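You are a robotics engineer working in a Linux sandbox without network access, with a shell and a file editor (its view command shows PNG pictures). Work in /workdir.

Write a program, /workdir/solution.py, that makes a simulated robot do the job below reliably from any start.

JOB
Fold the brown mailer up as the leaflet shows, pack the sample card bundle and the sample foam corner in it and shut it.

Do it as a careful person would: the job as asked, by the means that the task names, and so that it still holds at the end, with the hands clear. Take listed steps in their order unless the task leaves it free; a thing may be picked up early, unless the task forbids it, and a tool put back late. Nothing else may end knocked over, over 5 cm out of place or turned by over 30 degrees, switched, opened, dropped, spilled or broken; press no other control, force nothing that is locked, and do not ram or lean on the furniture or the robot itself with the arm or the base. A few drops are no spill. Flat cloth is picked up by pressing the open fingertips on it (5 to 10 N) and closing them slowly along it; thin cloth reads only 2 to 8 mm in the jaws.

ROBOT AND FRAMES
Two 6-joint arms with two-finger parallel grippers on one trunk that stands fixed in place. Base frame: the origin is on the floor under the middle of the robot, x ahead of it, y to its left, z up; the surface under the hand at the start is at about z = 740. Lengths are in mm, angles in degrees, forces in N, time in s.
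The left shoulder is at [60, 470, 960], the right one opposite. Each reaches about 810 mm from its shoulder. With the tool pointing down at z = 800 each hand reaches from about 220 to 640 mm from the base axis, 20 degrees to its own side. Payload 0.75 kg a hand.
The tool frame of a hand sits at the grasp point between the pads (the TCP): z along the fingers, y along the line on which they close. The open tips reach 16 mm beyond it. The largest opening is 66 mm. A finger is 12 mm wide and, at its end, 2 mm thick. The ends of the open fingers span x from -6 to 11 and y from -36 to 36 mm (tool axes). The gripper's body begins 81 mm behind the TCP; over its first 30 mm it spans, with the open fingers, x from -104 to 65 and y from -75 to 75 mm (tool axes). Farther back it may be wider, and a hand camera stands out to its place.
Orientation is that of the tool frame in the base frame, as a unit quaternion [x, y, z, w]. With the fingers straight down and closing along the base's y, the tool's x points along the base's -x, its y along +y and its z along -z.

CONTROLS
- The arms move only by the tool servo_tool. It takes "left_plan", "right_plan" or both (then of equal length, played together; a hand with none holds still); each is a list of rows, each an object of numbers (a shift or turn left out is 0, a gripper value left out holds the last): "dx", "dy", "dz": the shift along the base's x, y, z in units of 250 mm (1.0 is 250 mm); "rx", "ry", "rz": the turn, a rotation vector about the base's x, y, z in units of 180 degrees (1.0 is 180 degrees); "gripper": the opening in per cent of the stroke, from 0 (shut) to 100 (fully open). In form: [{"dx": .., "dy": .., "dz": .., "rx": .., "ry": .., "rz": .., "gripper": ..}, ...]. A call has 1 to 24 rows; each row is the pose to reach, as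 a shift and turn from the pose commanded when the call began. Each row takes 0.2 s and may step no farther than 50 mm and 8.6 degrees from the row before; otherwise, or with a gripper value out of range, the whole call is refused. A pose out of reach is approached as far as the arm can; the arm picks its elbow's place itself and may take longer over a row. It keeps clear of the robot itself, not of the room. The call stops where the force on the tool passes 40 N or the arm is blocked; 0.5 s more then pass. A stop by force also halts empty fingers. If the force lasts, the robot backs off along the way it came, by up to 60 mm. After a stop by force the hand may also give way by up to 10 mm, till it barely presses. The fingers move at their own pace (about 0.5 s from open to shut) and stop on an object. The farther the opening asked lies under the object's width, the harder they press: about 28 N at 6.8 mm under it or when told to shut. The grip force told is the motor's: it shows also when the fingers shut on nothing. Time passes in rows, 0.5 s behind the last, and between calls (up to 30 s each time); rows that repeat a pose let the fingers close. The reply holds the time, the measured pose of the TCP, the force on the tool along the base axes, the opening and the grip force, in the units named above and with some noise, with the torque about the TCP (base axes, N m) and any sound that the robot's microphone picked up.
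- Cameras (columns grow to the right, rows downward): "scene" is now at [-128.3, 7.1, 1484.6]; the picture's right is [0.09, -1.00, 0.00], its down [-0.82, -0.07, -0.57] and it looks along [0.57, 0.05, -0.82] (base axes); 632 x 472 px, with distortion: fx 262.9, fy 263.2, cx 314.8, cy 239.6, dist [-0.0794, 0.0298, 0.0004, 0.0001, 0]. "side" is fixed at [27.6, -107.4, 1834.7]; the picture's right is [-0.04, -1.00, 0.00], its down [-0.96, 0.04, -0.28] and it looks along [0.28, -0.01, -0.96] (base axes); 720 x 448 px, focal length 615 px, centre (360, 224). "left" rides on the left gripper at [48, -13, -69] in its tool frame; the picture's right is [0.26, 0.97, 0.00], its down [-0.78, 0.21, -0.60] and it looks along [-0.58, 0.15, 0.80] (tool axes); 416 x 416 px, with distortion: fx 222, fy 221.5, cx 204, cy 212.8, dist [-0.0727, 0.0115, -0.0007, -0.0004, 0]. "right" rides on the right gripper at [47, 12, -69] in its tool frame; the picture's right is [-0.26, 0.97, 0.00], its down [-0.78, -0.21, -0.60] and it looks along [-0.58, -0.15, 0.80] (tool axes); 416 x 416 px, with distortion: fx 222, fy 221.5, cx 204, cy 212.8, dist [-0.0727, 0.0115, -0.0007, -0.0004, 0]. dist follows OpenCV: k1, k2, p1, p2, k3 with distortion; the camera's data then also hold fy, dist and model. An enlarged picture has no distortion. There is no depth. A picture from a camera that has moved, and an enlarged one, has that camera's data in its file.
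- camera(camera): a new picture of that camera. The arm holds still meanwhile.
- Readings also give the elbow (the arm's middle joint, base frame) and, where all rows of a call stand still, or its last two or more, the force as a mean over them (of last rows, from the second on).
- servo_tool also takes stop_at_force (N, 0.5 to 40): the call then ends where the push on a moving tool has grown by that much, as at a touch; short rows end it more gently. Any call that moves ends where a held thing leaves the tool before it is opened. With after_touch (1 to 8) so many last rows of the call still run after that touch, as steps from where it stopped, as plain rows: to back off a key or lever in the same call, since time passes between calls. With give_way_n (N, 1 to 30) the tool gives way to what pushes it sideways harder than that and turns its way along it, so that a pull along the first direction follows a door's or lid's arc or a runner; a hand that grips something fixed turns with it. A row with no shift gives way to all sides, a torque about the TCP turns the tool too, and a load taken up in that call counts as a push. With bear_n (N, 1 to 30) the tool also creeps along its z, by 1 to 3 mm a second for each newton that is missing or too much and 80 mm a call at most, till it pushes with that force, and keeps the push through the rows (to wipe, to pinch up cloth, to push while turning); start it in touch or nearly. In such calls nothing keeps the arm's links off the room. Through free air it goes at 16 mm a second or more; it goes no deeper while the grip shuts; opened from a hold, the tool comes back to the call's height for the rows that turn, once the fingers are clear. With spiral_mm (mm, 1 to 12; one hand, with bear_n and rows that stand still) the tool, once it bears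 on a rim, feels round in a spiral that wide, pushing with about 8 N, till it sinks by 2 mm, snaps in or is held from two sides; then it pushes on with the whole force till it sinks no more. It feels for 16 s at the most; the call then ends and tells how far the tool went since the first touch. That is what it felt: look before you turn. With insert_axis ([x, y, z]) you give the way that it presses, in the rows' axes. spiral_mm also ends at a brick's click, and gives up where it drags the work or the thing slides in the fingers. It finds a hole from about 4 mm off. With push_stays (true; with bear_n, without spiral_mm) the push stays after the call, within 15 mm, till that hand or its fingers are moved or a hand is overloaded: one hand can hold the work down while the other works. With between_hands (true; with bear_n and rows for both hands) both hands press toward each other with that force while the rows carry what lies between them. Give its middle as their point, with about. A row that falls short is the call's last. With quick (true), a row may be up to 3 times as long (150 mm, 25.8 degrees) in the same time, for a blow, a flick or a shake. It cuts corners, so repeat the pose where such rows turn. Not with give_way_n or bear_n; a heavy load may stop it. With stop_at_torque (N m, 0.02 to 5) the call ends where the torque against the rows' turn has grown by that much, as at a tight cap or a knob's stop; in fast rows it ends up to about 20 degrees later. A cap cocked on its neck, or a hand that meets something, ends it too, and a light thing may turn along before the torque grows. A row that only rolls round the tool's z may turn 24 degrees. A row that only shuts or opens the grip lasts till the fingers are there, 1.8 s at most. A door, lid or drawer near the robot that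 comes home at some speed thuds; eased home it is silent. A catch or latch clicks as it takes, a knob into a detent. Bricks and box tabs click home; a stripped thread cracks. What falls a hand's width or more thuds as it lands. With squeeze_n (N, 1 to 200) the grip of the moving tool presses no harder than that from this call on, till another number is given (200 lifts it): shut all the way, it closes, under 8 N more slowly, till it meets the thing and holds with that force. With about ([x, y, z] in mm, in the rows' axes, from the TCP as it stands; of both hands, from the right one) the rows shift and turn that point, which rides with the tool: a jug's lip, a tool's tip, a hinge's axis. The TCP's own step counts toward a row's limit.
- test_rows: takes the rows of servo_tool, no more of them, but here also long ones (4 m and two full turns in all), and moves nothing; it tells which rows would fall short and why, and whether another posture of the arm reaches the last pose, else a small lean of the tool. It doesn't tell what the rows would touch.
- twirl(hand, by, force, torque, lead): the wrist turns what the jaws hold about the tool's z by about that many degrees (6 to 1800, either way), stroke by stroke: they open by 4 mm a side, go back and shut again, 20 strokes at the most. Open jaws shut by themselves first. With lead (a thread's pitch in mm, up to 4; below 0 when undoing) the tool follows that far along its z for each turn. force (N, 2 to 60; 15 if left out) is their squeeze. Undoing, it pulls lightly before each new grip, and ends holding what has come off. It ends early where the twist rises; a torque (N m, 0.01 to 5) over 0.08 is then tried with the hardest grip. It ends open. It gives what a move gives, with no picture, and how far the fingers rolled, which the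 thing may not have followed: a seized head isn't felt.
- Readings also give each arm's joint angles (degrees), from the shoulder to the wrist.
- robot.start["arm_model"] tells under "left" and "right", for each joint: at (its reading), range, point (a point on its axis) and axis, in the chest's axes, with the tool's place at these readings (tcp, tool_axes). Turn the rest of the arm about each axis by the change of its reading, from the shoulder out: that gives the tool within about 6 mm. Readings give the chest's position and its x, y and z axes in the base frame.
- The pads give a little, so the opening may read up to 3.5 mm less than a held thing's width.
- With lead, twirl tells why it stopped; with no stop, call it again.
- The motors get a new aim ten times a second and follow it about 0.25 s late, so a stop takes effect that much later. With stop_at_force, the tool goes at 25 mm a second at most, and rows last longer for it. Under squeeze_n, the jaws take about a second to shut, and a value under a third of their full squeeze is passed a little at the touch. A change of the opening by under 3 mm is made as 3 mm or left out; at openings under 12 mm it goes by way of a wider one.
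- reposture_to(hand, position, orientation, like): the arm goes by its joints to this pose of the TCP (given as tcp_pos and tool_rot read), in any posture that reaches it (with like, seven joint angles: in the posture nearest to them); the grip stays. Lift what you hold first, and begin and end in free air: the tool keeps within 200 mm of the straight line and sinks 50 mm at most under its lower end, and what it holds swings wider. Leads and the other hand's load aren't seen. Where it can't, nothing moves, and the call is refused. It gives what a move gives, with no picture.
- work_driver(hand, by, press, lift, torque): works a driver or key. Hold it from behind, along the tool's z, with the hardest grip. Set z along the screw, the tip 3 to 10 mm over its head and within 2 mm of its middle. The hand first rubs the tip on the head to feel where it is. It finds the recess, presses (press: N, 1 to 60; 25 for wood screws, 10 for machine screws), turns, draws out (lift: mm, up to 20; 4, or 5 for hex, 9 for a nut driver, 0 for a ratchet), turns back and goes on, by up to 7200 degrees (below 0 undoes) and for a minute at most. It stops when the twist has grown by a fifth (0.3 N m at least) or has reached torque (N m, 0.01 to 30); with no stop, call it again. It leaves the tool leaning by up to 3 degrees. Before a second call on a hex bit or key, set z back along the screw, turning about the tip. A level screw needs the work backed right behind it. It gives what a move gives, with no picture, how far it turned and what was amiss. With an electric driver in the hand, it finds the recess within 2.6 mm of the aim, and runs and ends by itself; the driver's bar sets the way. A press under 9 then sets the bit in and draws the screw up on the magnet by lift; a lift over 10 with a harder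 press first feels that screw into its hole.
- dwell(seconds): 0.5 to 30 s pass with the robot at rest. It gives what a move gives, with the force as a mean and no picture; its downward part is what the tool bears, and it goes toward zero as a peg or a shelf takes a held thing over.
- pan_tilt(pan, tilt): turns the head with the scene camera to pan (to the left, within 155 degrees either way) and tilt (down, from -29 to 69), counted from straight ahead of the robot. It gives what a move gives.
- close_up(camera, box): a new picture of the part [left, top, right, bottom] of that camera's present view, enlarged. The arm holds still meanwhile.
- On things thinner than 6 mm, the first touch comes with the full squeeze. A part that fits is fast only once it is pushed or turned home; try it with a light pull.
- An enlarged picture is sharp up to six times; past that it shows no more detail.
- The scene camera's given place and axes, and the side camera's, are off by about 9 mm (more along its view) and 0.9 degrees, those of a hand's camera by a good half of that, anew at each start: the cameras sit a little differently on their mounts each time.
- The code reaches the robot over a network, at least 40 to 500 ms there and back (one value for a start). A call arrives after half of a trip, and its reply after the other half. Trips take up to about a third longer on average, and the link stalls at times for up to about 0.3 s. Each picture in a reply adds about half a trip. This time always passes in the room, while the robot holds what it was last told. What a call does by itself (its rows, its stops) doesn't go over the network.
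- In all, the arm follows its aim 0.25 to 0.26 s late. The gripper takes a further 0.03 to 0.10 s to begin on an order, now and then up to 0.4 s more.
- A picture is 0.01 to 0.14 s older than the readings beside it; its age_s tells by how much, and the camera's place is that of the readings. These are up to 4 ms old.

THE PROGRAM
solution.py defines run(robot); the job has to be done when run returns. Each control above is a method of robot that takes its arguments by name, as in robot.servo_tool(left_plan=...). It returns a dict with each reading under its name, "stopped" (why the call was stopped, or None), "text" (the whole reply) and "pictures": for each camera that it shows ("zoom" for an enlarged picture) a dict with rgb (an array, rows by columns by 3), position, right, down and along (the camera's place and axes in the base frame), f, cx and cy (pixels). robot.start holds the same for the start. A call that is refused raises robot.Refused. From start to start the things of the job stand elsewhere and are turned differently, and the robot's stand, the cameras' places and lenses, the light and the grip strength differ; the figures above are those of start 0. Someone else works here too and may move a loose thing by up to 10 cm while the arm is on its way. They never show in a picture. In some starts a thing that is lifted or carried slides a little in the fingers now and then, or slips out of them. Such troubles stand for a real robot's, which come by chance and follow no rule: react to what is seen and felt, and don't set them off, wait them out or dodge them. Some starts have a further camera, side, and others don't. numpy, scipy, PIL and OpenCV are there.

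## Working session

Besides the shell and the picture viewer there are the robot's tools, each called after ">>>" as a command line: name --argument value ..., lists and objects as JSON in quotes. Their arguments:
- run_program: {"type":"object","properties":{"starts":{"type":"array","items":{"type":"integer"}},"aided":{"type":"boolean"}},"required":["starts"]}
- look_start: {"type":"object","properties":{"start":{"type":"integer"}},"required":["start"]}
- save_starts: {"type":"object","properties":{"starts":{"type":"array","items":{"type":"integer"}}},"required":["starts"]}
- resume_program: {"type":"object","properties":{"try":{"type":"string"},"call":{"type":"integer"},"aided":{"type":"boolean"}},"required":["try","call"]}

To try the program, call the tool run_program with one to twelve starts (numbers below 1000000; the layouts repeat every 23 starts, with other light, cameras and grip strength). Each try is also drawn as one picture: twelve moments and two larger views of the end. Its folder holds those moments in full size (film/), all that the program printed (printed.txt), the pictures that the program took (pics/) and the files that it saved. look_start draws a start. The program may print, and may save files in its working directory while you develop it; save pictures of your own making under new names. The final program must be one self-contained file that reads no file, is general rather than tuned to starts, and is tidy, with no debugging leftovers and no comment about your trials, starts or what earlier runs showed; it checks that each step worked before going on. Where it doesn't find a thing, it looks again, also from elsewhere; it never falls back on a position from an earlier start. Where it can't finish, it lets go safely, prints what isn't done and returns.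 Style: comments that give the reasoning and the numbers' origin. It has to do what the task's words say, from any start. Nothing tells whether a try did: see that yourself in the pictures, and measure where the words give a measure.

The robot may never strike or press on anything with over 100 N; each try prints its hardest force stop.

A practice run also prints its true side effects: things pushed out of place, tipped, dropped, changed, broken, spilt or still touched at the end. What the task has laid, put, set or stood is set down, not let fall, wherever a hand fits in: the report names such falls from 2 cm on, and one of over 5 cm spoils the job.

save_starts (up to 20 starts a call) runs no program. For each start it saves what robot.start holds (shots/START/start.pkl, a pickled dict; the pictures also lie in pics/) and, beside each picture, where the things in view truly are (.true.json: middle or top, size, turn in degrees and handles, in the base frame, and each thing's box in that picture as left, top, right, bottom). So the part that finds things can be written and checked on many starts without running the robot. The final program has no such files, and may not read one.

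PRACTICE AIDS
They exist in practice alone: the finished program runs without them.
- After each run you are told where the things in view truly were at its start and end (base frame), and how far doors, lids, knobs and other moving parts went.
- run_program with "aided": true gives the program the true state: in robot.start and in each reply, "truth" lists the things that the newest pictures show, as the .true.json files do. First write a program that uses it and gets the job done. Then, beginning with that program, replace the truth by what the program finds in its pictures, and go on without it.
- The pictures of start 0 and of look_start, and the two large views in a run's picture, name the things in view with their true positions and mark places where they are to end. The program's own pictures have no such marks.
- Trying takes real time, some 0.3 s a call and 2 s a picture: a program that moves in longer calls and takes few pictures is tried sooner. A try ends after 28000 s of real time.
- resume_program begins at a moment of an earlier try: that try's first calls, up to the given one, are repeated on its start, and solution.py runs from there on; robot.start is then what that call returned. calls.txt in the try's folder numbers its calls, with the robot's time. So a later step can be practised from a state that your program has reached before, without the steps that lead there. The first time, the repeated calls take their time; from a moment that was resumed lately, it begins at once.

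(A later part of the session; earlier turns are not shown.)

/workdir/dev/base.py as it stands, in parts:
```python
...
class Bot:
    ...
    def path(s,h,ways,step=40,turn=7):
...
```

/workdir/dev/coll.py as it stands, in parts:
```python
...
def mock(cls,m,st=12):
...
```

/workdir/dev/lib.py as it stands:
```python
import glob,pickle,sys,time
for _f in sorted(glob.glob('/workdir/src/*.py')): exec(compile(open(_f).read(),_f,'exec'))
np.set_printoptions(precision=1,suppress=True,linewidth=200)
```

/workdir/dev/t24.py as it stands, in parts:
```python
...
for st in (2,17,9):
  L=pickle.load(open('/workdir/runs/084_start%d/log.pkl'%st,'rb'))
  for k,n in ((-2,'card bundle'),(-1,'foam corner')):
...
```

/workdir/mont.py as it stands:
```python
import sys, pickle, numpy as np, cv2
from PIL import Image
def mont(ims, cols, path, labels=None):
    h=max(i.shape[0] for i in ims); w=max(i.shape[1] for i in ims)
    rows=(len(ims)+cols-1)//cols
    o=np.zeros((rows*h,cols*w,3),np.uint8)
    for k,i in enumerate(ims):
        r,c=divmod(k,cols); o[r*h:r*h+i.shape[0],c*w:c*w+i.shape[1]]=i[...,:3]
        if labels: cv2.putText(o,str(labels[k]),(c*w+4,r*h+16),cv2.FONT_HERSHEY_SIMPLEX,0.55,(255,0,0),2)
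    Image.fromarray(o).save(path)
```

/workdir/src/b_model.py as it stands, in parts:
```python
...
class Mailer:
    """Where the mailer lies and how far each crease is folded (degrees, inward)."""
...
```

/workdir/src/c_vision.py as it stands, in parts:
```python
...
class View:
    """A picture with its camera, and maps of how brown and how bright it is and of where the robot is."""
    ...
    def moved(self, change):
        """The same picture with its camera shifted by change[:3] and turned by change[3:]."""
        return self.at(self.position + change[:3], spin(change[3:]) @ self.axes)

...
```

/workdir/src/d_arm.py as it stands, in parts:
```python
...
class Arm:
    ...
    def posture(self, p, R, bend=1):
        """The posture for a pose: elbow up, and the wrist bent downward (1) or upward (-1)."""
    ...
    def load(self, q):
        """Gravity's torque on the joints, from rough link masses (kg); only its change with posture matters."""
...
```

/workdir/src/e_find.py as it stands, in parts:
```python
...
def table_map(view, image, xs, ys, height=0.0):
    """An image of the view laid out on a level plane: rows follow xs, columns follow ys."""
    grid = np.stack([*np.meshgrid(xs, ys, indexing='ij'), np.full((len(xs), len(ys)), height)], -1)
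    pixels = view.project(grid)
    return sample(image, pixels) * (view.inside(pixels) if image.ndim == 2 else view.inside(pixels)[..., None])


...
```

```bash
cd /workdir; cat dev/coll.py dev/show.py dev/crop.py dev/ds.py; cat solution.py; for r in 042 049 051 053 054 055; do echo "== $r"; cat runs/${r}_start12/solution.py; done
```

```text
from lib import *
from scipy.spatial import cKDTree
def boxpts(x,y,z,s=12):
    g=[np.linspace(a,b,max(2,int(abs(b-a)/s)+2)) for a,b in (x,y,z)]; P=np.stack(np.meshgrid(*g,indexing='ij'),-1).reshape(-1,3)
    lo,hi=P.min(0),P.max(0); return P[((P==lo)|(P==hi)).any(1)]
def hand_cloud(hand,g):
    parts={}
    for s,n in ((-1,'f-'),(1,'f+')):
        P=[]
        for d in list(range(0,74,5))+[85,97]:
            w=5.5+0.32*min(d,73)
            P+=[[2.5+x,s*(g/2+y),16-d] for x in np.linspace(-w,w,3+int(w/6)) for y in (0.087*min(d,73),min(1.8+0.43*d,27))]
        parts[n]=np.array(P)
    cy=13*SIDE[hand]
    parts['rail']=boxpts((-25,25),(-77,77),(-110,-81)); parts['cam']=boxpts((30,68),(cy-18,cy+18),(-105,-62))
    parts['d405']=boxpts((-104,-25),(-23,23),(-150,-95)); parts['wrist']=boxpts((-30,30),(-30,30),(-220,-110),18)
    return parts
def cloud(arm,q,g):
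    p,R=arm.pose(q); parts={k:p+v@R.T for k,v in hand_cloud(arm.hand,g).items()}
    _,_,pts,_=arm.chain(q); a,b=pts[2],pts[4]; u=unit(b-a); v=unit(np.cross(u,[0,0.1,1])); w=np.cross(u,v)
    parts['forearm']=np.array([a+(b-a)*t+32*(np.cos(k)*v+np.sin(k)*w) for t in np.linspace(0,1,14) for k in np.arange(0,6.2,0.8)])
    return parts
def boxdist(P,lo,hi):
    d=np.maximum(np.array(lo)-P,P-np.array(hi)); return np.where((d<0).all(1),d.max(1),np.linalg.norm(d.clip(0),axis=1))
def panel_dist(m,P,names=None):
    out={}
    for n,(R,t) in m.placed().items():
        if names and n not in names: continue
        L=(P-t)@R; o=PANELS[n]['outline']; near=(L[:,:2]>o.min(0)-25).all(1)&(L[:,:2]<o.max(0)+25).all(1)&(abs(L[:,2])<25)
        if not near.any(): continue
        c=o.astype(np.float32); d=np.array([max(0,-cv2.pointPolygonTest(c,(float(x),float(y)),True)) for x,y in L[near,:2]])
        out[n]=np.hypot(d,L[near,2]-1.5).min()-1.5
    return out
def audit(j,qs,gs,panels=False):
    C={h:cloud(j.arm[h],qs[h],gs[h]) for h in HANDS}; out={}
    A={h:np.vstack(list(C[h].values())) for h in HANDS}; N={h:np.concatenate([[k]*len(v) for k,v in C[h].items()]) for h in HANDS}
    d,i=cKDTree(A['left']).query(A['right']); k=d.argmin(); out['arms']=(d[k],N['left'][i[k]]+'/'+N['right'][k],18)
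    for h in HANDS:
        d=boxdist(A[h],[-400,-605,-100],[185,605,93]); out[h[0]+' deck']=(d.min(),N[h][d.argmin()],10)
        d=boxdist(A[h]-np.outer(A[h][:,2],[0.3,0,0]),[495,-700,-100],[900,50,265]); out[h[0]+' leaflet']=(d.min(),N[h][d.argmin()],10)
        k=~np.isin(N[h],['f-','f+']); out[h[0]+' table']=(A[h][k,2].min(),N[h][k][A[h][k,2].argmin()],12)
        out[h[0]+' q5']=(abs(np.degrees(qs[h][4])),'',14); a=j.arm[h]
        lim=np.degrees(np.minimum(qs[h]-a.limits[:,0],a.limits[:,1]-qs[h])); out[h[0]+' lim']=(lim.min(),'j%d'%lim.argmin(),8)
        out[h[0]+' reach']=(np.degrees(np.radians(168.7)-qs[h][2]),'',22)
        if panels and j.mailer:
            for part,P in C[h].items():
                if panels=='body' and part in('f-','f+'): continue
                for n,d in panel_dist(j.mailer,P).items(): out['%s %s:%s'%(h[0],part,n)]=(d,'',6)
    return out
def watch(j,panels='body'):
    play=j.play
    def wrapped(commands,**o):
        worst={}; gs={h:j.arm[h].opening for h in HANDS}
        for i in range(max(map(len,commands.values()))):
            qs={h:j.arm[h].q for h in HANDS}
            for h,p in commands.items():
                q,g=p[min(i,len(p)-1)]; qs[h]=q+j.arm[h].lag(q,0)-j.arm[h].lead(q,getattr(j,'_push',{}).get(h,j.arm[h].push)); gs[h]=gs[h] if g is None else g
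            for k,v in audit(j,qs,gs,panels).items():
                if v[0]<v[2] and (k=='arms' or k[0] in [h[0] for h in commands]) and v[0]<worst.get(k,(1e9,))[0]: worst[k]=v
        s=' '.join('%s=%.0f%s;'%(k,v[0],v[1] and '('+v[1]+')') for k,v in worst.items())
        if s and s!=getattr(watch,'last',''): print('   !',*[('%s:%d'%(f.name,f.lineno)) for f in __import__('traceback').extract_stack() if f.name not in('wrapped','move','wm') and 'workdir' in f.filename and 'dev' not in f.filename][-2:],s)
        watch.last=s
        return play(commands,**o)
    j.play=wrapped
    move=j.move
    def wm(ways,**o):
        j._push={h:(w[-1].push+j.arm[h].push)/2 for h,w in ways.items()}
        return move(ways,**o)
    j.move=wm
class Mock:
    Refused=Exception
    def __init__(s,st=12): s.start=pickle.load(open('/workdir/shots/%d/start.pkl'%st,'rb'))
def mock(cls,m,st=12):
    j=cls(Mock(st)); j.mailer=m
    for h,a in j.arm.items(): a.q=a.wanted=a.command=a.solve(REST[h],DOWN,a.q); a.synced=True
    def play(commands,**o):
        for h,p in commands.items():
            a=j.arm[h]; a.q=a.command=p[-1][0]
            for q,g in p:
                if g is not None: a.opening=a.width=g
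        return True
    j.play=play; return j
import sys,glob,pickle,numpy as np,cv2
sys.path.insert(0,'/workdir')
from mont import *
def last(): return sorted(glob.glob('/workdir/runs/*'),key=lambda p:int(p.split('/')[-1].split('_')[0]))[-1]
def rundir(a):
    if a=='-': return last()
    n,_,s=str(a).partition(':'); return sorted(glob.glob('/workdir/runs/%03d_start%s'%(int(n),s or '*')))[0]
if __name__=='__main__':
    d=rundir(sys.argv[1]); L=pickle.load(open(d+'/log.pkl','rb'))
    cols=int(sys.argv[2]); sc=float(sys.argv[3]); idx=eval(sys.argv[4]) if len(sys.argv)>4 else range(len(L))
    idx=[i for i in idx if i<len(L)]
    ims=[cv2.resize(L[i][1]['rgb'],None,fx=sc,fy=sc,interpolation=cv2.INTER_AREA) for i in idx]
    mont(ims,cols,'/workdir/v/a.png',[f"{i} {L[i][1].get('tag','')}" for i in idx]); print(d,len(L))
import sys,pickle,numpy as np,cv2
sys.path.insert(0,'/workdir/dev'); sys.path.insert(0,'/workdir')
from lib import *
from mont import *
from show import rundir
# crop.py run cols "[i,..]" X,Y,Z half_mm
d=rundir(sys.argv[1]); L=pickle.load(open(d+'/log.pkl','rb')); cols=int(sys.argv[2]); idx=[i for i in eval(sys.argv[3]) if -len(L)<=i<len(L)]; P=np.array(eval(sys.argv[4]),float); half=float(sys.argv[5]); S=int(sys.argv[6]) if len(sys.argv)>6 else 360
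ims=[]
for i in idx:
    p=L[i][1]; v=View(p).moved(p['scene_error']) if L[i][0].startswith('scene') else View(p); M=Mailer(*p['mailer']); c=v.project(M.world(P)); k=p['f']/np.linalg.norm(v.position-M.world(P))*half
    A=np.array([[S/2/k,0,S/2-c[0]*S/2/k],[0,S/2/k,S/2-c[1]*S/2/k]]); ims.append(cv2.warpAffine(p['rgb'],A,(S,S),flags=cv2.INTER_CUBIC))
mont(ims,cols,'/workdir/v/a.png',[f"{i} {L[i][1].get('tag','')}" for i in idx]); print(len(L))
from devjob import *
import sys
def dataset(runs,tags=('look',)):
    out=[]
    for r in runs:
        for d in sorted(glob.glob('/workdir/runs/%03d_*'%r)):
            if not os.path.exists(d+'/log.pkl'): continue
            for i,(k,p) in enumerate(pickle.load(open(d+'/log.pkl','rb'))):
                if k=='scene_zoom' and p.get('truth') and p.get('mailer') and p.get('tag','').startswith(tags) and tpose(p['truth']) and tpose(p['truth'])[3]<3:
                    x,y,yaw,_=tpose(p['truth']); M=Mailer(*p['mailer']); f=tfolds(p['truth'])
                    out.append((d.split('/')[-1]+':%d'%i,p,Mailer(x+4.5,y-1,yaw,M.folds|f),f))
    return out
if __name__=='__main__':
    D=dataset(range(42,84)); print(len(D))
    for n,p,M,f in D: print(n,fs(M.folds,4),len(f))
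import sys; sys.path.insert(0,'/workdir/dev')
from devjob import *
def run(robot):
    j=begin(robot,Folder)
    try:
        j.prepare(); check(j,'cal'); print(j.mailer.x,j.mailer.y,j.mailer.yaw)
        j.robot.tag='all'; j.picture('scene'); T={t['name']:t for t in j.robot.truth}
        j.robot.tag='table'; j.close_up(np.array([[250,500,0],[250,-500,0],[650,400,0],[600,-500,0]]))
        for n in ('sample card bundle','sample foam corner'):
            c=np.array(T[n]['centre'])-TABLE; j.robot.tag=n; j.close_up(c+np.array([[80,80,0],[-80,-80,0],[80,-80,0],[-80,80,0]]))
    except Failed as e: print('FAILED',e)
    finally: end(j)
== 042
import sys; sys.path.insert(0,'/workdir/dev')
from devjob import *
from coll import *
def run(robot):
    j=begin(robot,Folder,'/workdir/runs/024_start12/ck_cal.pkl')
    for a in j.arm.values(): a.trim=np.zeros(3)
    try:
        trace(j); watch(j); h='left'; s=-1
        j.first_lift(h,j.grip_at((-163.1,0),(-1,0),[0,-1,0]),1,56.5); fold(j,left_inner=24)
        j.first_lift(h,j.grip_at((-30,-56.6),(0,-1),[s,0,0]),5,50.5)
        j.rest(h); relook(j,dryf=dict(front=19)); check(j,'lifts')
        j.first_lift(h,j.grip_at((-103,57),(0,1),[s,0,0]),2,51)
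        j.rest(h); relook(j,dryf=dict(back=17)); check(j,'backlift')
    finally: end(j)
== 049
import sys; sys.path.insert(0,'/workdir/dev')
from devjob import *
from coll import *
def run(robot):
    j=begin(robot,Folder,'/workdir/runs/042_start12/ck_lifts.pkl')
    if getattr(j,'dry',0): watch(j,False)
    try:
        trace(j)
        for k in range(2):
            j.drag(Mailer(350,90,-75)); relook(j)
        check(j,'atB')
        j.hold('right',(76,-44),aim([-0.8,-0.05,-1],[0,-1,0]))
        for k in range(3):
            j.lift_back(); j.rest('left'); relook(j,dryf=dict(back=19))
            if j.mailer.folds['back']>8: break
        else: return
        check(j,'backlift')
        j.fold_back(); j.rest('left'); relook(j); check(j,'back')
    finally: end(j)
== 051
import sys; sys.path.insert(0,'/workdir/dev')
from devjob import *
from coll import *
def run(robot):
    j=begin(robot,Folder,'/workdir/runs/049_start12/ck_backlift.pkl')
    if getattr(j,'dry',0): watch(j,False)
    try:
        trace(j)
        j.fold_back(); j.let_go('right'); j.rest(*HANDS); relook(j,dryf=dict(back=67))
        if getattr(j,'dry',0): watch(j)
        for k in range(2):
            j.drag(Mailer(392,10,-90)); relook(j)
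        check(j,'atC')
        j.first_lift('right',j.grip_at((163.1,-26),(1,0),[0,-1,0]),1,56.5); j.rest('right'); relook(j,dryf={'right inner':24}); check(j,'ri')
        j.hold('right',(72,20),aim([-0.95,0.05,-1],[1,0,0]))
        j.raise_front('left'); fold(j,front=52); j.note('raised')
        j.overfold_front('left'); fold(j,front=86,left_front_ear=-25,right_front_ear=-25); j.note('rest'); check(j,'front')
        j.pinch_ear('left'); j.note('ear')
    finally: end(j)
== 053
import sys; sys.path.insert(0,'/workdir/dev')
from devjob import *
from coll import *
def run(robot):
    j=begin(robot,Folder,'/workdir/runs/051_start12/ck_ri.pkl'); fold(j,back=53)
    if getattr(j,'dry',0): watch(j)
    try:
        trace(j)
        j.hold('right',(72,20),aim([-0.95,0.05,-1],[1,0,0]),22)
        j.raise_front('left'); fold(j,front=46); check(j,'f46')
        j.overfold_front('left'); fold(j,front=86,left_front_ear=-25,right_front_ear=-25); j.note('rest'); need(j,'front',75); check(j,'front')
        j.pinch_ear('left'); j.note('ear'); check(j,'lfe')
    except Failed as e: print('FAILED',e)
    finally: end(j)
== 054
import sys; sys.path.insert(0,'/workdir/dev')
from devjob import *
from coll import *
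def run(robot):
    j=begin(robot,Folder,'/workdir/runs/053_start12/ck_front.pkl'); fold(j,back=53,front=84)
    if getattr(j,'dry',0): watch(j)
    try:
        trace(j); j.rest('left'); j.let_go('right'); j.rest('right'); relook(j)
        for h in HANDS:
            s=SIDE[h]
            j.hold(OTHER[h],(-s*66,5),aim([s*0.7,0.0,-1],[-s,0,0]),22)
            j.fold_front_ear(h); j.note('ear'); need(j,h+' front ear',70); j.mailer=j.mailer.but({h+' front ear':90})
            j.fold_back_ear(h); j.note('ear'); need(j,h+' back ear',60)
            j.rest(h); j.let_go(OTHER[h]); j.rest(OTHER[h]); relook(j,dryf={h+' back ear':85}); check(j,h+'ears')
    except Failed as e: print('FAILED',e)
    finally: end(j)
== 055
import sys; sys.path.insert(0,'/workdir/dev')
from devjob import *
from coll import *
def run(robot):
    j=begin(robot,Folder,'/workdir/runs/054_start12/ck_rightears.pkl'); fold(j,back=54)
    if getattr(j,'dry',0): watch(j)
    try:
        trace(j)
        j.hold('left',(-12,0),aim([0.22,0.0,-1],[1,-0.2,0]),22)
        j.raise_side('right'); j.note('raised'); fold(j,right_outer=36)
        j.rest('right'); j.let_go('left'); j.rest('left'); relook(j); check(j,'rraised')
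        j.clamp_ear('left'); fold(j,back=90); need(j,'back',84); check(j,'clamped')
        j.roll_side('right')
    except Failed as e: print('FAILED',e)
    finally: end(j)
```

```bash
cd /workdir; for r in 076 077 079 081 083; do echo "== $r"; cat runs/${r}_start12/solution.py; cat runs/${r}_start12/printed.txt | cut -c1-220; done
```

```text
== 076
import sys; sys.path.insert(0,'/workdir/dev')
from devjob import *
from coll import *
def run(robot):
    j=begin(robot,Folder,'/workdir/runs/074_start12/ck_rsq.pkl')
    try:
        trace(j)
        if getattr(j,'dry',0): watch(j)
        j.seat_side('right')
        j.shift('right',[0,0,0],66); j.shift('right',[0,-20,90]); j.rest(*HANDS)
        fold(j,right_outer=90,right_top=90,right_inner=90,right_back_ear=90,back=90,front=90)
        relook(j); check(j,'rlatched')
    except Failed as e: print('FAILED',e)
    finally: end(j)
  over l[96,-34,81] w0 F[-2,0,2] r[91,13,45] w8 F[0,1,8] | back=91 front=89 lbe=82 lfe=93 lid=-3 rbe=90 rfe=90 ri=122 ro=90 rt=58 [394,28,-81,0]
  pressed l[98,-33,76] w0.0 F[2,0,31] r[91,13,45] w7.8 F[0,4,7] g33 | 90.4 59.6 120.0 foot u86.9 z2.7 b91 f89 [394,28,-81,0]
HEARD 318 click, click
  eased l[97,-34,74] w0.0 F[4,2,30] r[92,13,43] w9.0 F[-2,4,9] g9 | 90.4 79.7 100.6 foot u86.9 z0.5 b91 f89 [394,28,-81,0]
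  opened l[97,-34,74] w0.0 F[2,1,32] r[89,14,48] w19.9 F[0,0,0] g0 | 90.4 79.7 100.6 foot u86.9 z0.5 b90 f89 [394,28,-81,0]
look | lbe=82 lfe=93 li=24 rfe=90 ri=101 ro=90 rt=79 [395.0, 28.0, -80.0, 0] fit 401 26 -80.0 n169 0.48
CK rlatched 329
== 077
import sys; sys.path.insert(0,'/workdir/dev')
from devjob import *
from coll import *
def run(robot):
    j=begin(robot,Folder,'/workdir/runs/076_start12/ck_rlatched.pkl')
    try:
        trace(j)
        j.hold_wall('right',82,-10,24); j.foot('right','home'); j.let_go('right')
        j.hold('right',(46,2),aim([-0.22,0.28,-1],[0,1,0]),24)
        j.note=lambda t:0
        j.raise_side('left'); fold(j,left_outer=50)
        j.roll_side('left'); fold(j,left_outer=90,left_top=60,left_inner=120)
        j.shift('right',[4,0,14],step=6,free=False); j.shift('right',[25,-15,75]); j.shift('right',[60,-40,20]); j.foot('left','free')
        j.seat_side('left'); del j.note
        j.shift('left',[0,0,0],66); j.shift('left',[0,-20,90]); j.rest(*HANDS)
        fold(j,left_outer=90,left_top=90,left_inner=90,left_back_ear=90,back=90,front=90)
        relook(j)
        j.hold_wall('left',82,-10,24); j.foot('left','home'); j.let_go('left'); j.rest('left'); relook(j); check(j,'latched')
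        if getattr(j,'dry',0): watch(j)
        j.hold_wall('left',86,-10,20)
        j.fold_wing('right'); j.rest('right'); j.note('rest'); j.let_go('left'); j.rest('left'); relook(j,dryf={'right wing':95})
        j.hold_wall('right',88,-20,20)
        j.fold_wing('left'); j.rest('left'); j.let_go('right'); j.rest('right'); relook(j); check(j,'wings')
    except Failed as e: print('FAILED',e)
    finally: end(j)
  home l[-384,-39,194] w0.0 F[0,0,0] r[83,-7,66] w0.0 F[-4,5,24] g26 | 89.6 93.2 87.2 foot u86.8 z-1.0 b90 f89 [395,28,-80,1]
  free l[-89,10,45] w9.2 F[1,2,6] r[128,-49,117] w0.0 F[-2,2,0] g32 | 90.5 48.8 126.4 foot u82.6 z3.9 b89 f89 [392,26,-80,0]
HEARD 365 click, click
  eased l[-91,10,42] w9.0 F[3,3,5] r[-97,-39,72] w0.0 F[0,-1,32] g10 | 89.9 81.7 98.7 foot u86.9 z0.3 b89 f89 [393,27,-79,0]
look | lbe=90 lfe=90 li=97 lo=90 lt=82 rfe=90 ri=86 ro=90 rt=94 [393.0, 27.0, -79.0, 0] fit 399 24 -77.8 n106 0.32
  home l[-85,-10,63] w0.0 F[3,2,25] r[394,-189,193] w0.0 F[0,1,0] g26 | 89.6 95.0 85.4 foot u86.9 z-1.2 b89 f89 [393,27,-79,1]
look | lbe=90 lfe=90 li=85 lo=90 lt=95 lid=-2 rfe=90 ro=90 rt=94 [391.0, 31.0, -79.0, 0] fit 398 28 -77.9 n123 0.37
CK latched 383
  60 l[-87,-11,65] w0 F[-1,2,26] r[115,48,109] w52 F[3,0,1] | front=89 lbe=90 lfe=90 li=85 lo=90 lt=95 rbe=90 ri=86 ro=90 rt=94 rw=34 [389,31,-80,1]
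  132 l[-88,-11,64] w0 F[-5,-1,29] r[80,68,106] w50 F[8,-1,0] | front=89 lbe=90 lfe=90 li=86 lo=90 lt=95 lid=10 rbe=90 ro=90 rt=94 rw=31 [389,31,-80,2]
  pinched l[-88,-11,64] w0 F[1,2,25] r[49,58,108] w0 F[2,-2,1] | back=91 lbe=90 lfe=90 li=85 lo=90 lt=95 lid=8 rbe=90 rt=94 rw=23 [389,31,-80,1]
  rest l[-86,-16,64] w0 F[2,0,22] | back=91 front=90 lbe=90 lfe=90 li=85 lo=90 lt=95 lid=3 ri=86 rt=94 [367,24,-92,1]
look | lbe=90 lfe=90 li=85 lo=90 lt=95 rbe=90 rfe=90 ri=86 ro=90 rt=94 rw=23 [366.0, 27.0, -92.0, 0] fit 364 27 -92.8 n85 0.27
  60 l[-112,50,108] w52 F[-5,-1,1] r[90,-20,65] w0 F[0,1,25] | front=90 lbe=90 li=85 lo=90 lt=94 lw=38 rbe=90 rfe=90 ri=85 ro=90 rt=95 rw=23 [359,29,-89,3]
  132 l[-58,50,105] w50 F[-3,-2,-1] r[89,-20,65] w0 F[0,1,25] | lbe=90 li=85 lo=90 lt=94 lw=139 rbe=90 rfe=90 ri=85 ro=90 rt=95 rw=23 [358,29,-88,3]
  pinched l[-49,56,104] w6 F[-5,-3,2] r[90,-21,65] w0 F[1,0,27] | back=89 lbe=90 li=85 lt=94 lw=172 rbe=90 rfe=90 ri=85 ro=90 rt=95 rw=23 [362,27,-90,3]
look | lbe=90 lfe=90 li=86 lo=90 lt=94 lw=94 rbe=90 rfe=90 ri=85 ro=90 rt=95 rw=23 [359.0, 23.0, -90.0, 0] fit 363 20 -88.6 n136 0.40
CK wings 424
== 079
import sys; sys.path.insert(0,'/workdir/dev')
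from devjob import *
from coll import *
def run(robot):
    j=begin(robot,Folder,'/workdir/runs/077_start12/ck_wings.pkl')
    try:
        trace(j)
        if getattr(j,'dry',0): watch(j,False)
        j.hold_wall('left',88,-25,20)
        j.fold_wing('right'); j.rest('right'); j.let_go('left'); j.rest('left'); relook(j,dryf={'right wing':95}); check(j,'wings')
        j.hold_wall('right',89,-30,20)
        j.shut_lid('left'); j.rest('left'); j.let_go('right'); j.rest('right'); relook(j); check(j,'shut')
    except Failed as e: print('FAILED',e)
    finally: end(j)
  65 l[-90,-25,66] w0 F[0,2,26] r[97,41,106] w48 F[2,2,-2] | back=91 front=90 li=85 lo=90 lt=95 lw=94 lid=6 ri=86 ro=90 rt=94 rw=70 [357,24,-91,0]
  132 l[-90,-26,65] w0 F[1,1,25] r[56,52,106] w48 F[2,-2,0] | back=89 front=90 li=85 lo=90 lt=95 lw=94 ri=86 ro=90 rt=94 rw=140 [357,24,-90,0]
  pinched l[-91,-25,65] w0 F[-1,1,27] r[45,55,107] w6 F[8,-3,2] | back=89 front=90 li=85 lo=90 lt=95 lw=94 ri=86 ro=90 rt=94 rw=172 [360,26,-89,0]
look | back=89 front=90 li=85 lo=90 lt=95 lw=93 ri=86 ro=90 rt=94 rw=93 [358.0, 28.0, -89.0, 0] fit 364 26 -89.0 n97 0.28
CK wings 454
  45/22 l[-25,-59,157] w0 F[-2,0,1] r[91,-29,66] w0 F[-2,4,22] | back=91 flap=4 front=90 li=85 lo=90 lt=94 lw=93 lid=50 ri=86 ro=90 rt=95 rw=93 [357,28,-89,0]
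  52/70 l[-24,-35,111] w60 F[3,2,1] r[91,-29,66] w0 F[-4,4,21] | back=91 flap=3 front=90 li=85 lo=90 lt=94 lw=93 lid=69 ri=86 ro=90 rt=95 rw=93 [357,28,-89,0]
  50/118 l[-26,-12,100] w48 F[-1,-1,3] r[91,-29,66] w0 F[-3,3,22] | back=91 front=90 li=85 lo=90 lt=94 lw=93 lid=71 ri=86 ro=90 rt=95 rw=93 [357,28,-89,0]
  67/112 l[-25,-25,82] w48 F[1,1,1] r[91,-29,66] w0 F[-1,4,23] | back=91 front=90 li=85 lo=90 lt=94 lw=93 lid=84 ri=86 ro=90 rt=95 rw=93 [357,28,-89,0]
  80 l[-27,-47,75] w66 F[-1,0,2] r[91,-29,66] w0 F[-3,3,22] | back=91 front=90 li=85 lo=90 lt=94 lw=93 lid=85 ri=86 ro=90 rt=95 rw=93 [357,28,-89,0]
  90 l[-26,-46,72] w65 F[-5,-1,27] r[91,-29,66] w0 F[-4,4,21] | back=91 front=90 li=85 lo=90 lt=94 lw=93 lid=88 ri=86 ro=90 rt=95 rw=93 [357,28,-89,0]
look | back=91 front=90 li=85 lo=90 lt=94 lw=93 lid=51 ri=86 ro=90 rt=94 rw=93 [303.0, -392.0, -81.0, 51] fit 364 26 -89.0 n0 0.00
CK shut 489
== 081
import sys; sys.path.insert(0,'/workdir/dev')
from devjob import *
from coll import *
def run(robot):
    j=begin(robot,Folder,'/workdir/runs/079_start12/ck_wings.pkl')
    try:
        trace(j)
        if getattr(j,'dry',0): watch(j,False)
        j.hold_wall('right',-20,20)
        j.pinch_wing('left'); j.touch('left',Way(*j.arm['left'].pose(),0,-7*UP)); j.let_go('right'); j.note('clamped')
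        j.fold_flap('right'); j.rest('right'); j.release_wing('left'); j.rest('left'); relook(j,dryf={'flap':58}); check(j,'flap'); need(j,'flap',45)
        j.shut_lid('left'); j.rest('left'); relook(j); check(j,'shut')
    except Failed as e: print('FAILED',e)
    finally: end(j)
  132 l[-57,52,103] w48 F[-2,-1,1] r[76,-19,64] w0 F[-1,2,25] | back=89 front=90 li=85 lo=90 lt=94 lw=138 ri=85 ro=90 rt=95 rw=93 [358,28,-89,0]
  pinched l[-51,58,104] w6 F[-3,-2,1] r[77,-19,63] w0 F[0,1,28] | back=88 front=90 li=85 lo=90 lt=94 lw=172 ri=86 ro=90 rt=95 rw=93 [359,27,-90,1]
  clamped l[-52,57,102] w6 F[-3,0,12] | back=89 front=90 li=85 lo=90 lt=94 lw=172 ri=85 ro=90 rt=94 rw=93 [359,27,-90,0]
  75 l[-51,52,101] w7 F[-4,-5,13] | back=89 flap=70 front=90 li=85 lo=90 lt=94 lw=172 lid=10 ri=85 ro=90 rt=94 rw=93 [360,26,-90,1]
  118 l[-50,54,101] w6 F[1,0,10] r[24,13,155] w0 F[1,-2,2] | back=90 flap=119 front=90 li=85 lo=90 lt=94 lw=172 ri=85 ro=90 rt=94 rw=93 [361,24,-88,0]
look | back=90 flap=64 front=90 li=86 lo=90 lt=94 lw=104 ri=85 ro=90 rt=94 rw=93 [370.0, 16.0, -92.0, 0] fit 375 12 -92.2 n142 0.48
CK flap 501
  38 l[-26,-16,130] w66 F[-1,-3,3] | back=91 flap=115 front=90 li=86 lo=90 lt=94 lw=103 lid=18 ri=85 ro=90 rt=94 rw=93 [418,16,-89,0]
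  50/88 l[-25,-23,109] w61 F[3,3,-1] | back=91 flap=66 front=90 li=86 lo=90 lt=94 lw=103 lid=7 ri=85 ro=90 rt=94 rw=93 [433,19,-94,0]
  50/118 l[-25,-13,102] w48 F[2,1,0] | back=91 flap=66 front=90 li=86 lo=90 lt=94 lw=103 lid=7 ri=85 ro=90 rt=94 rw=93 [433,19,-94,0]
  67/112 l[-24,-25,82] w48 F[0,0,1] | back=91 flap=66 front=90 li=86 lo=90 lt=94 lw=103 lid=7 ri=85 ro=90 rt=94 rw=93 [433,19,-94,0]
  80 l[-28,-45,75] w66 F[-2,-2,1] | back=91 flap=66 front=90 li=86 lo=90 lt=94 lw=103 lid=7 ri=85 ro=90 rt=94 rw=93 [433,19,-94,0]
  90 l[-34,-52,51] w66 F[0,1,0] | back=91 flap=66 front=90 li=86 lo=90 lt=94 lw=103 lid=7 ri=85 ro=90 rt=94 rw=93 [433,19,-94,0]
look | flap=66 front=90 li=86 lo=90 lt=94 lw=103 lid=7 ri=85 ro=90 rt=94 rw=93 [433.0, 19.0, -94.0, 0] fit 354 20 -93.3 n24 0.08
CK shut 529
== 083
import sys; sys.path.insert(0,'/workdir/dev')
from devjob import *
from coll import *
def run(robot):
    j=begin(robot,Folder,'/workdir/runs/081_start12/ck_flap.pkl')
    try:
        trace(j)
        if getattr(j,'dry',0): watch(j,False)
        j.hold_edge('left',-10,18); j.note('held'); j.shut_lid('right'); j.rest('right'); j.note('off'); j.let_go('left'); j.rest('left'); relook(j); check(j,'shut')
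    except Failed as e: print('FAILED',e)
    finally: end(j)
  held l[-89,-9,67] w0 F[2,2,20] | back=90 flap=64 front=90 li=86 lo=90 lt=94 lw=104 ri=85 ro=90 rt=94 rw=93 [370,16,-92,0]
  0/104 l[-89,-10,66] w0 F[2,2,22] r[14,35,161] w49 F[2,-3,3] | back=90 flap=107 front=90 li=86 lo=90 lt=94 lw=104 lid=5 ri=85 ro=90 rt=94 rw=93 [370,16,-92,0]
  22/113 l[-89,-10,67] w0 F[2,3,21] r[13,5,138] w43 F[2,-3,11] | back=91 flap=115 front=90 li=85 lo=90 lt=94 lw=103 lid=21 ri=85 ro=90 rt=94 rw=93 [370,16,-92,0]
STOP 518 stopped in row 2 (right hand): the held thing left the tool; the commanded pose is now the measured one
  50/118 l[-88,-10,67] w0 F[2,1,23] r[13,-16,101] w49 F[-1,-5,8] | back=90 flap=115 front=90 li=86 lo=90 lt=94 lw=103 lid=54 ri=86 ro=90 rt=94 rw=93 [372,17,-91,0]
  67/112 l[-88,-10,67] w0 F[1,1,24] r[14,-21,83] w46 F[0,-5,11] | back=89 flap=115 front=90 li=86 lo=90 lt=94 lw=103 lid=70 ri=86 ro=90 rt=94 rw=93 [372,17,-91,0]
  80 l[-88,-10,67] w0 F[0,0,25] r[28,-29,72] w66 F[2,0,4] | back=91 flap=93 front=89 li=86 lo=90 lt=94 lw=103 lid=87 ri=86 ro=90 rt=94 rw=93 [372,17,-91,0]
  90 l[-89,-10,67] w0 F[2,1,23] r[29,-28,68] w66 F[4,-1,26] | back=91 flap=88 front=89 li=86 lo=90 lt=94 lw=103 lid=91 ri=86 ro=90 rt=94 rw=93 [372,17,-91,0]
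  off l[-89,-10,67] w0 F[-1,0,24] | back=91 flap=88 front=89 li=86 lo=90 lt=94 lw=103 lid=91 ri=86 ro=90 rt=94 rw=93 [372,17,-91,0]
look | back=91 flap=88 front=89 li=86 lo=90 lt=94 lw=103 lid=91 ri=86 ro=90 rt=94 rw=93 [372.0, 17.0, -91.0, 0] fit 377 14 -91.4 n115 0.39
CK shut 538
```

View /workdir/start0/pics/000_scene.png

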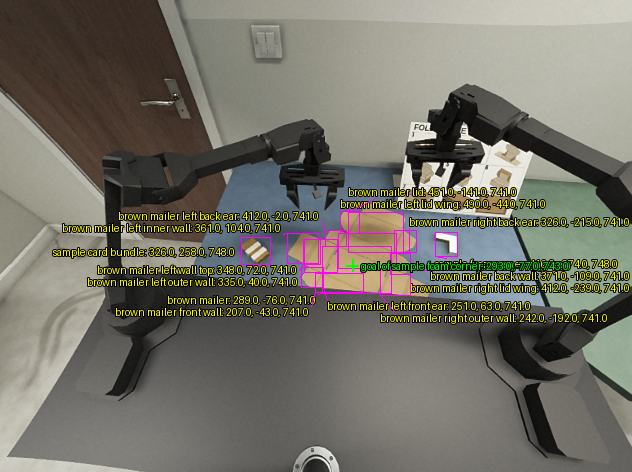

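```bash
cd /workdir; cat > dev/lay2.py <<'E'
import json,glob,numpy as np
for s in range(23):
    T={}
    for f in glob.glob('shots/%d/pics/*.true.json'%s):
        d=json.load(open(f)); d=d if isinstance(d,list) else d.get('things',d)
        for t in d: T[t['name']]=t
    def c(n):
        t=[v for k,v in T.items() if n in k and 'goal' not in k and (n!='brown mailer' or k==n)]
        if not t: return '-'
        t=t[0]; return '%4.0f %4.0f %4.0f'%(t['centre'][0],t['centre'][1],t.get('yaw',0))
    print(s,'| M',c('brown mailer'),'| L',c('leaflet'),'| B',c('bundle'),'| F',c('foam'),[k for k in T if 'mailer' not in k and 'sample' not in k and 'leaflet' not in k])
E
python3 dev/lay2.py; ls shots; ls shots/0/pics
```

```text
0 | M  289  -76 -112 | L - | B  326  258  141 | F  416 -374   79 []
1 | M  302   64  -97 | L - | B  355  382   32 | F  315 -273  108 []
2 | M  254  -22  -71 | L  581 -322  -94 | B  280  314  172 | F  371 -319  179 []
3 | M  372    7  -53 | L - | B  593  298  -44 | F  356 -371 -116 []
4 | M  354  116  -79 | L - | B  606  333   -4 | F  311 -274  -94 []
5 | M  347  -48  -77 | L - | B  448  329  -13 | F  416 -348  -65 []
6 | M  331   21  -57 | L - | B  296  357 -144 | F  429 -278 -140 []
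7 | M  323   23  -92 | L - | B  466  232   36 | F  463 -242  -61 []
8 | M  319  -35  -72 | L - | B  301  400  -92 | F  372 -326 -100 []
9 | M  311  -40 -162 | L  296 -602 -135 | B  613  189   93 | F  239 -383  166 []
10 | M  312  -55  -58 | L - | B  401  231 -147 | F  317 -408  -80 []
11 | M  231  -14 -101 | L - | B  314  298  176 | F  380 -276  168 []
12 | M  387  130  -88 | L - | B  391  453   55 | F  531 -172   33 []
13 | M  253  -77  -82 | L - | B  281  252   71 | F  360 -388 -158 []
14 | M  353 -128 -121 | L - | B  412  150  -54 | F  412 -426    9 []
15 | M  328  -53 -111 | L  722 -416  -92 | B  323  226   -2 | F  343 -340   90 []
16 | M  325  -21  -80 | L - | B  371  244  -78 | F  410 -340  -62 []
17 | M  248   89 -111 | L - | B  371  436  152 | F  351 -303 -146 []
18 | M  326  -28 -123 | L - | B  570  274  -39 | F  451 -327  -56 []
19 | M  312 -130  -77 | L - | B  450  192  -41 | F  393 -464  -72 []
20 | M  302   71  -92 | L - | B  419  401  -49 | F  455 -176   13 []
21 | M  279  -58 -113 | L - | B  534  138  -76 | F  305 -322  -94 []
22 | M  274  -75  -64 | L  601 -377  -88 | B  377  243    7 | F  283 -391 -101 []
0
1
10
11
12
13
14
15
16
17
18
19
2
20
21
22
3
4
5
6
7
8
9
000_left.json
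000_left.png
000_left.true.json
000_right.json
000_right.png
000_right.true.json
000_scene.json
000_scene.png
000_scene.true.json
000_side.json
000_side.png
000_side.true.json
```

```bash
cd /workdir; cat > dev/t30.py <<'E'
from devjob import *
sys.path.insert(0,'/workdir')
from mont import *
ims=[]
for s in (2,17,9):
    L=pickle.load(open('/workdir/runs/084_start%d/log.pkl'%s,'rb'))
    p=[p for k,p in L if p['tag']=='all'][0]; v=View(p).moved(p['scene_error'])
    xs,ys=np.arange(1000,100,-3.),np.arange(750,-750,-3.)
    m=table_map(v,v.rgb,xs,ys).astype(np.uint8).copy()
    for x in range(200,1000,100): cv2.line(m,(0,(1000-x)//3),(8,(1000-x)//3),(255,0,0),1); cv2.putText(m,str(x),(10,(1000-x)//3),0,0.3,(255,0,0))
    for y in range(-600,700,200): cv2.putText(m,str(y),((750-y)//3-8,295),0,0.3,(255,0,0))
    ims+= [m,cv2.resize(p['rgb'][60:340,80:580],(500,300))]
mont(ims,2,'/workdir/v/a.png')
E
python3 dev/t30.py
```

```text
(no output)
```

>>> save_starts --starts '[100,1234,5678,90001]'

```text
shots/100: start.pkl, pics/000_scene.true.json, pics/000_right.true.json, pics/000_left.true.json, pics/000_side.true.json
shots/1234: start.pkl, pics/000_scene.true.json, pics/000_right.true.json, pics/000_left.true.json, pics/000_side.true.json
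shots/5678: start.pkl, pics/000_scene.true.json, pics/000_right.true.json, pics/000_left.true.json, pics/000_side.true.json
shots/90001: start.pkl, pics/000_scene.true.json, pics/000_right.true.json, pics/000_left.true.json, pics/000_side.true.json
```

View /workdir/v/a.png

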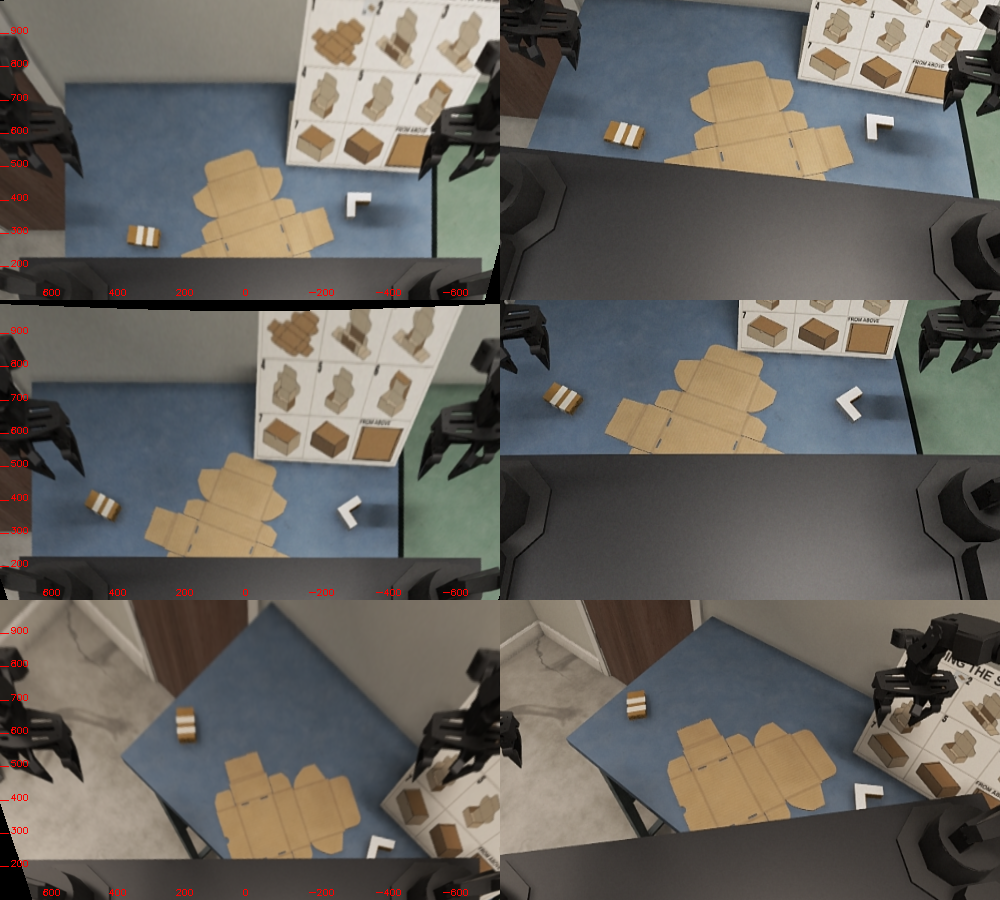

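```bash
cd /workdir; cat > dev/t31.py <<'E'
from devjob import *
sys.path.insert(0,'/workdir')
from mont import *
ims=[]; names=[]
for s in list(range(23))+[100,1234,5678,90001]:
    p=pickle.load(open('/workdir/shots/%d/start.pkl'%s,'rb'))['pictures']['scene']; v=View(p)
    xs,ys=np.arange(850,150,-5.),np.arange(650,-650,-5.)
    m=table_map(v,v.rgb,xs,ys).astype(np.uint8).copy()
    cv2.line(m,(0,(850-500)//5),(260,(850-500)//5),(255,0,0),1); cv2.line(m,(130,0),(130,140),(255,0,0),1)
    ims.append(m); names.append(str(s))
mont(ims,5,'/workdir/v/b.png',names)
E
python3 dev/t31.py
```

```text
(no output)
```

View /workdir/v/b.png

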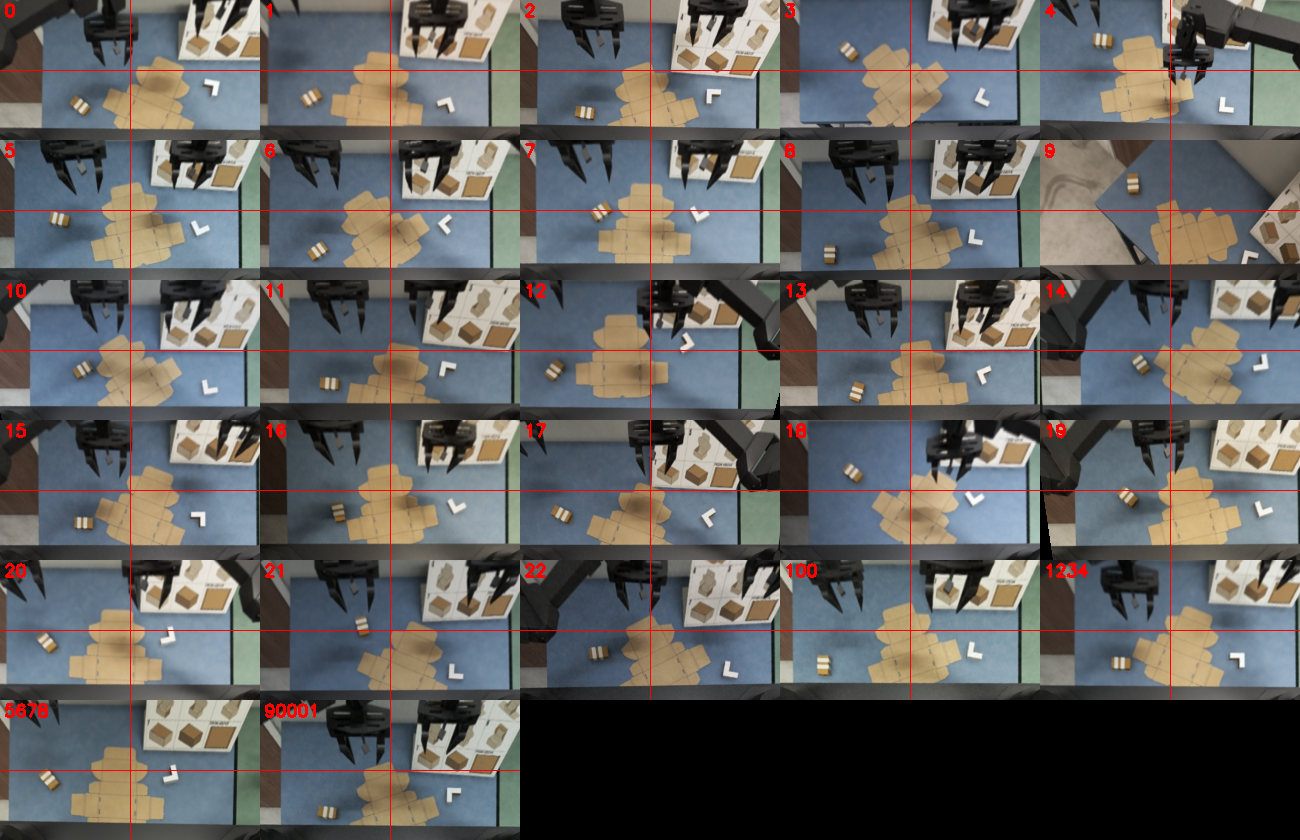

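```bash
cd /workdir; cat > dev/t32.py <<'E'
from coll import *
from devjob import *
j=mock(Folder,Mailer(350,10,-90)); a=j.arm['left']
for x,y in ((280,314),(300,400),(391,453),(430,385),(593,298),(606,333),(613,189),(534,138),(350,36)):
    s=''
    for az in range(0,360,45):
        d=np.array([np.cos(np.radians(az)),np.sin(np.radians(az)),0]); R=aim(0.28*d-UP,d); q=a.posture(np.array([x,y,4])-R@TIP,R)
        s+=' %4s/%4s'%(('%.0f'%np.degrees(q[4]),'%.0f'%np.degrees(q[5])) if q is not None else ('-','-'))
    print(x,y,s)
# leaflet lean
for s in (2,17):
    L=pickle.load(open('/workdir/runs/084_start%d/log.pkl'%s,'rb'))
    p=[p for k,p in L if p['tag']=='all'][0]; v=View(p).moved(p['scene_error'])
    xs=np.arange(450,900,2.); y={2:-200,17:-100}[s]
    m=table_map(v,v.bright,xs,np.array([y-1.,y]),265)[:,0]; print(s,[(int(x),int(b)) for x,b in zip(xs[::6],m[::6])][5:25])
E
python3 dev/t32.py
```

```text
280 314    13/ -78   28/ -55   40/ -31   46/  -6   44/  20   34/  45   20/  68    3/  95
300 400     6/ -65   21/ -60   34/ -39   42/ -16   43/   9   37/  33   25/  55   10/  68
391 453     8/-170   22/ -89   38/ -56   50/ -27   54/   2   49/  31   36/  60   19/  94
430 385    15/-150   30/ -88   47/ -54   58/ -22   60/   9   52/  40   38/  72   20/ 116
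593 298    40/-154   56/-102   79/ -63    -/   -    -/   -   85/  55   61/  93   42/ 142
606 333    40/-160   55/-106   78/ -66    -/   -    -/   -   88/  53   63/  90   44/ 137
613 189    55/-146    -/   -    -/   -    -/   -    -/   -    -/   -   73/ 108   53/ 157
534 138    48/-134   69/ -88    -/   -    -/   -    -/   -   82/  71   56/ 111   42/ 166
350 36    47/-105   67/ -65   84/ -29   88/  10   76/  47   57/  84   38/ 131   33/-163
2 [(510, 379), (522, 376), (534, 368), (546, 408), (558, 632), (570, 634), (582, 634), (594, 616), (606, 580), (618, 347), (630, 355), (642, 634), (654, 445), (666, 443), (678, 0), (690, 0), (702, 0), (714, 0), (726, 0), (738, 0)]
17 [(510, 295), (522, 294), (534, 323), (546, 325), (558, 305), (570, 0), (582, 0), (594, 0), (606, 0), (618, 0), (630, 0), (642, 0), (654, 0), (666, 0), (678, 0), (690, 0), (702, 0), (714, 0), (726, 0), (738, 0)]
```

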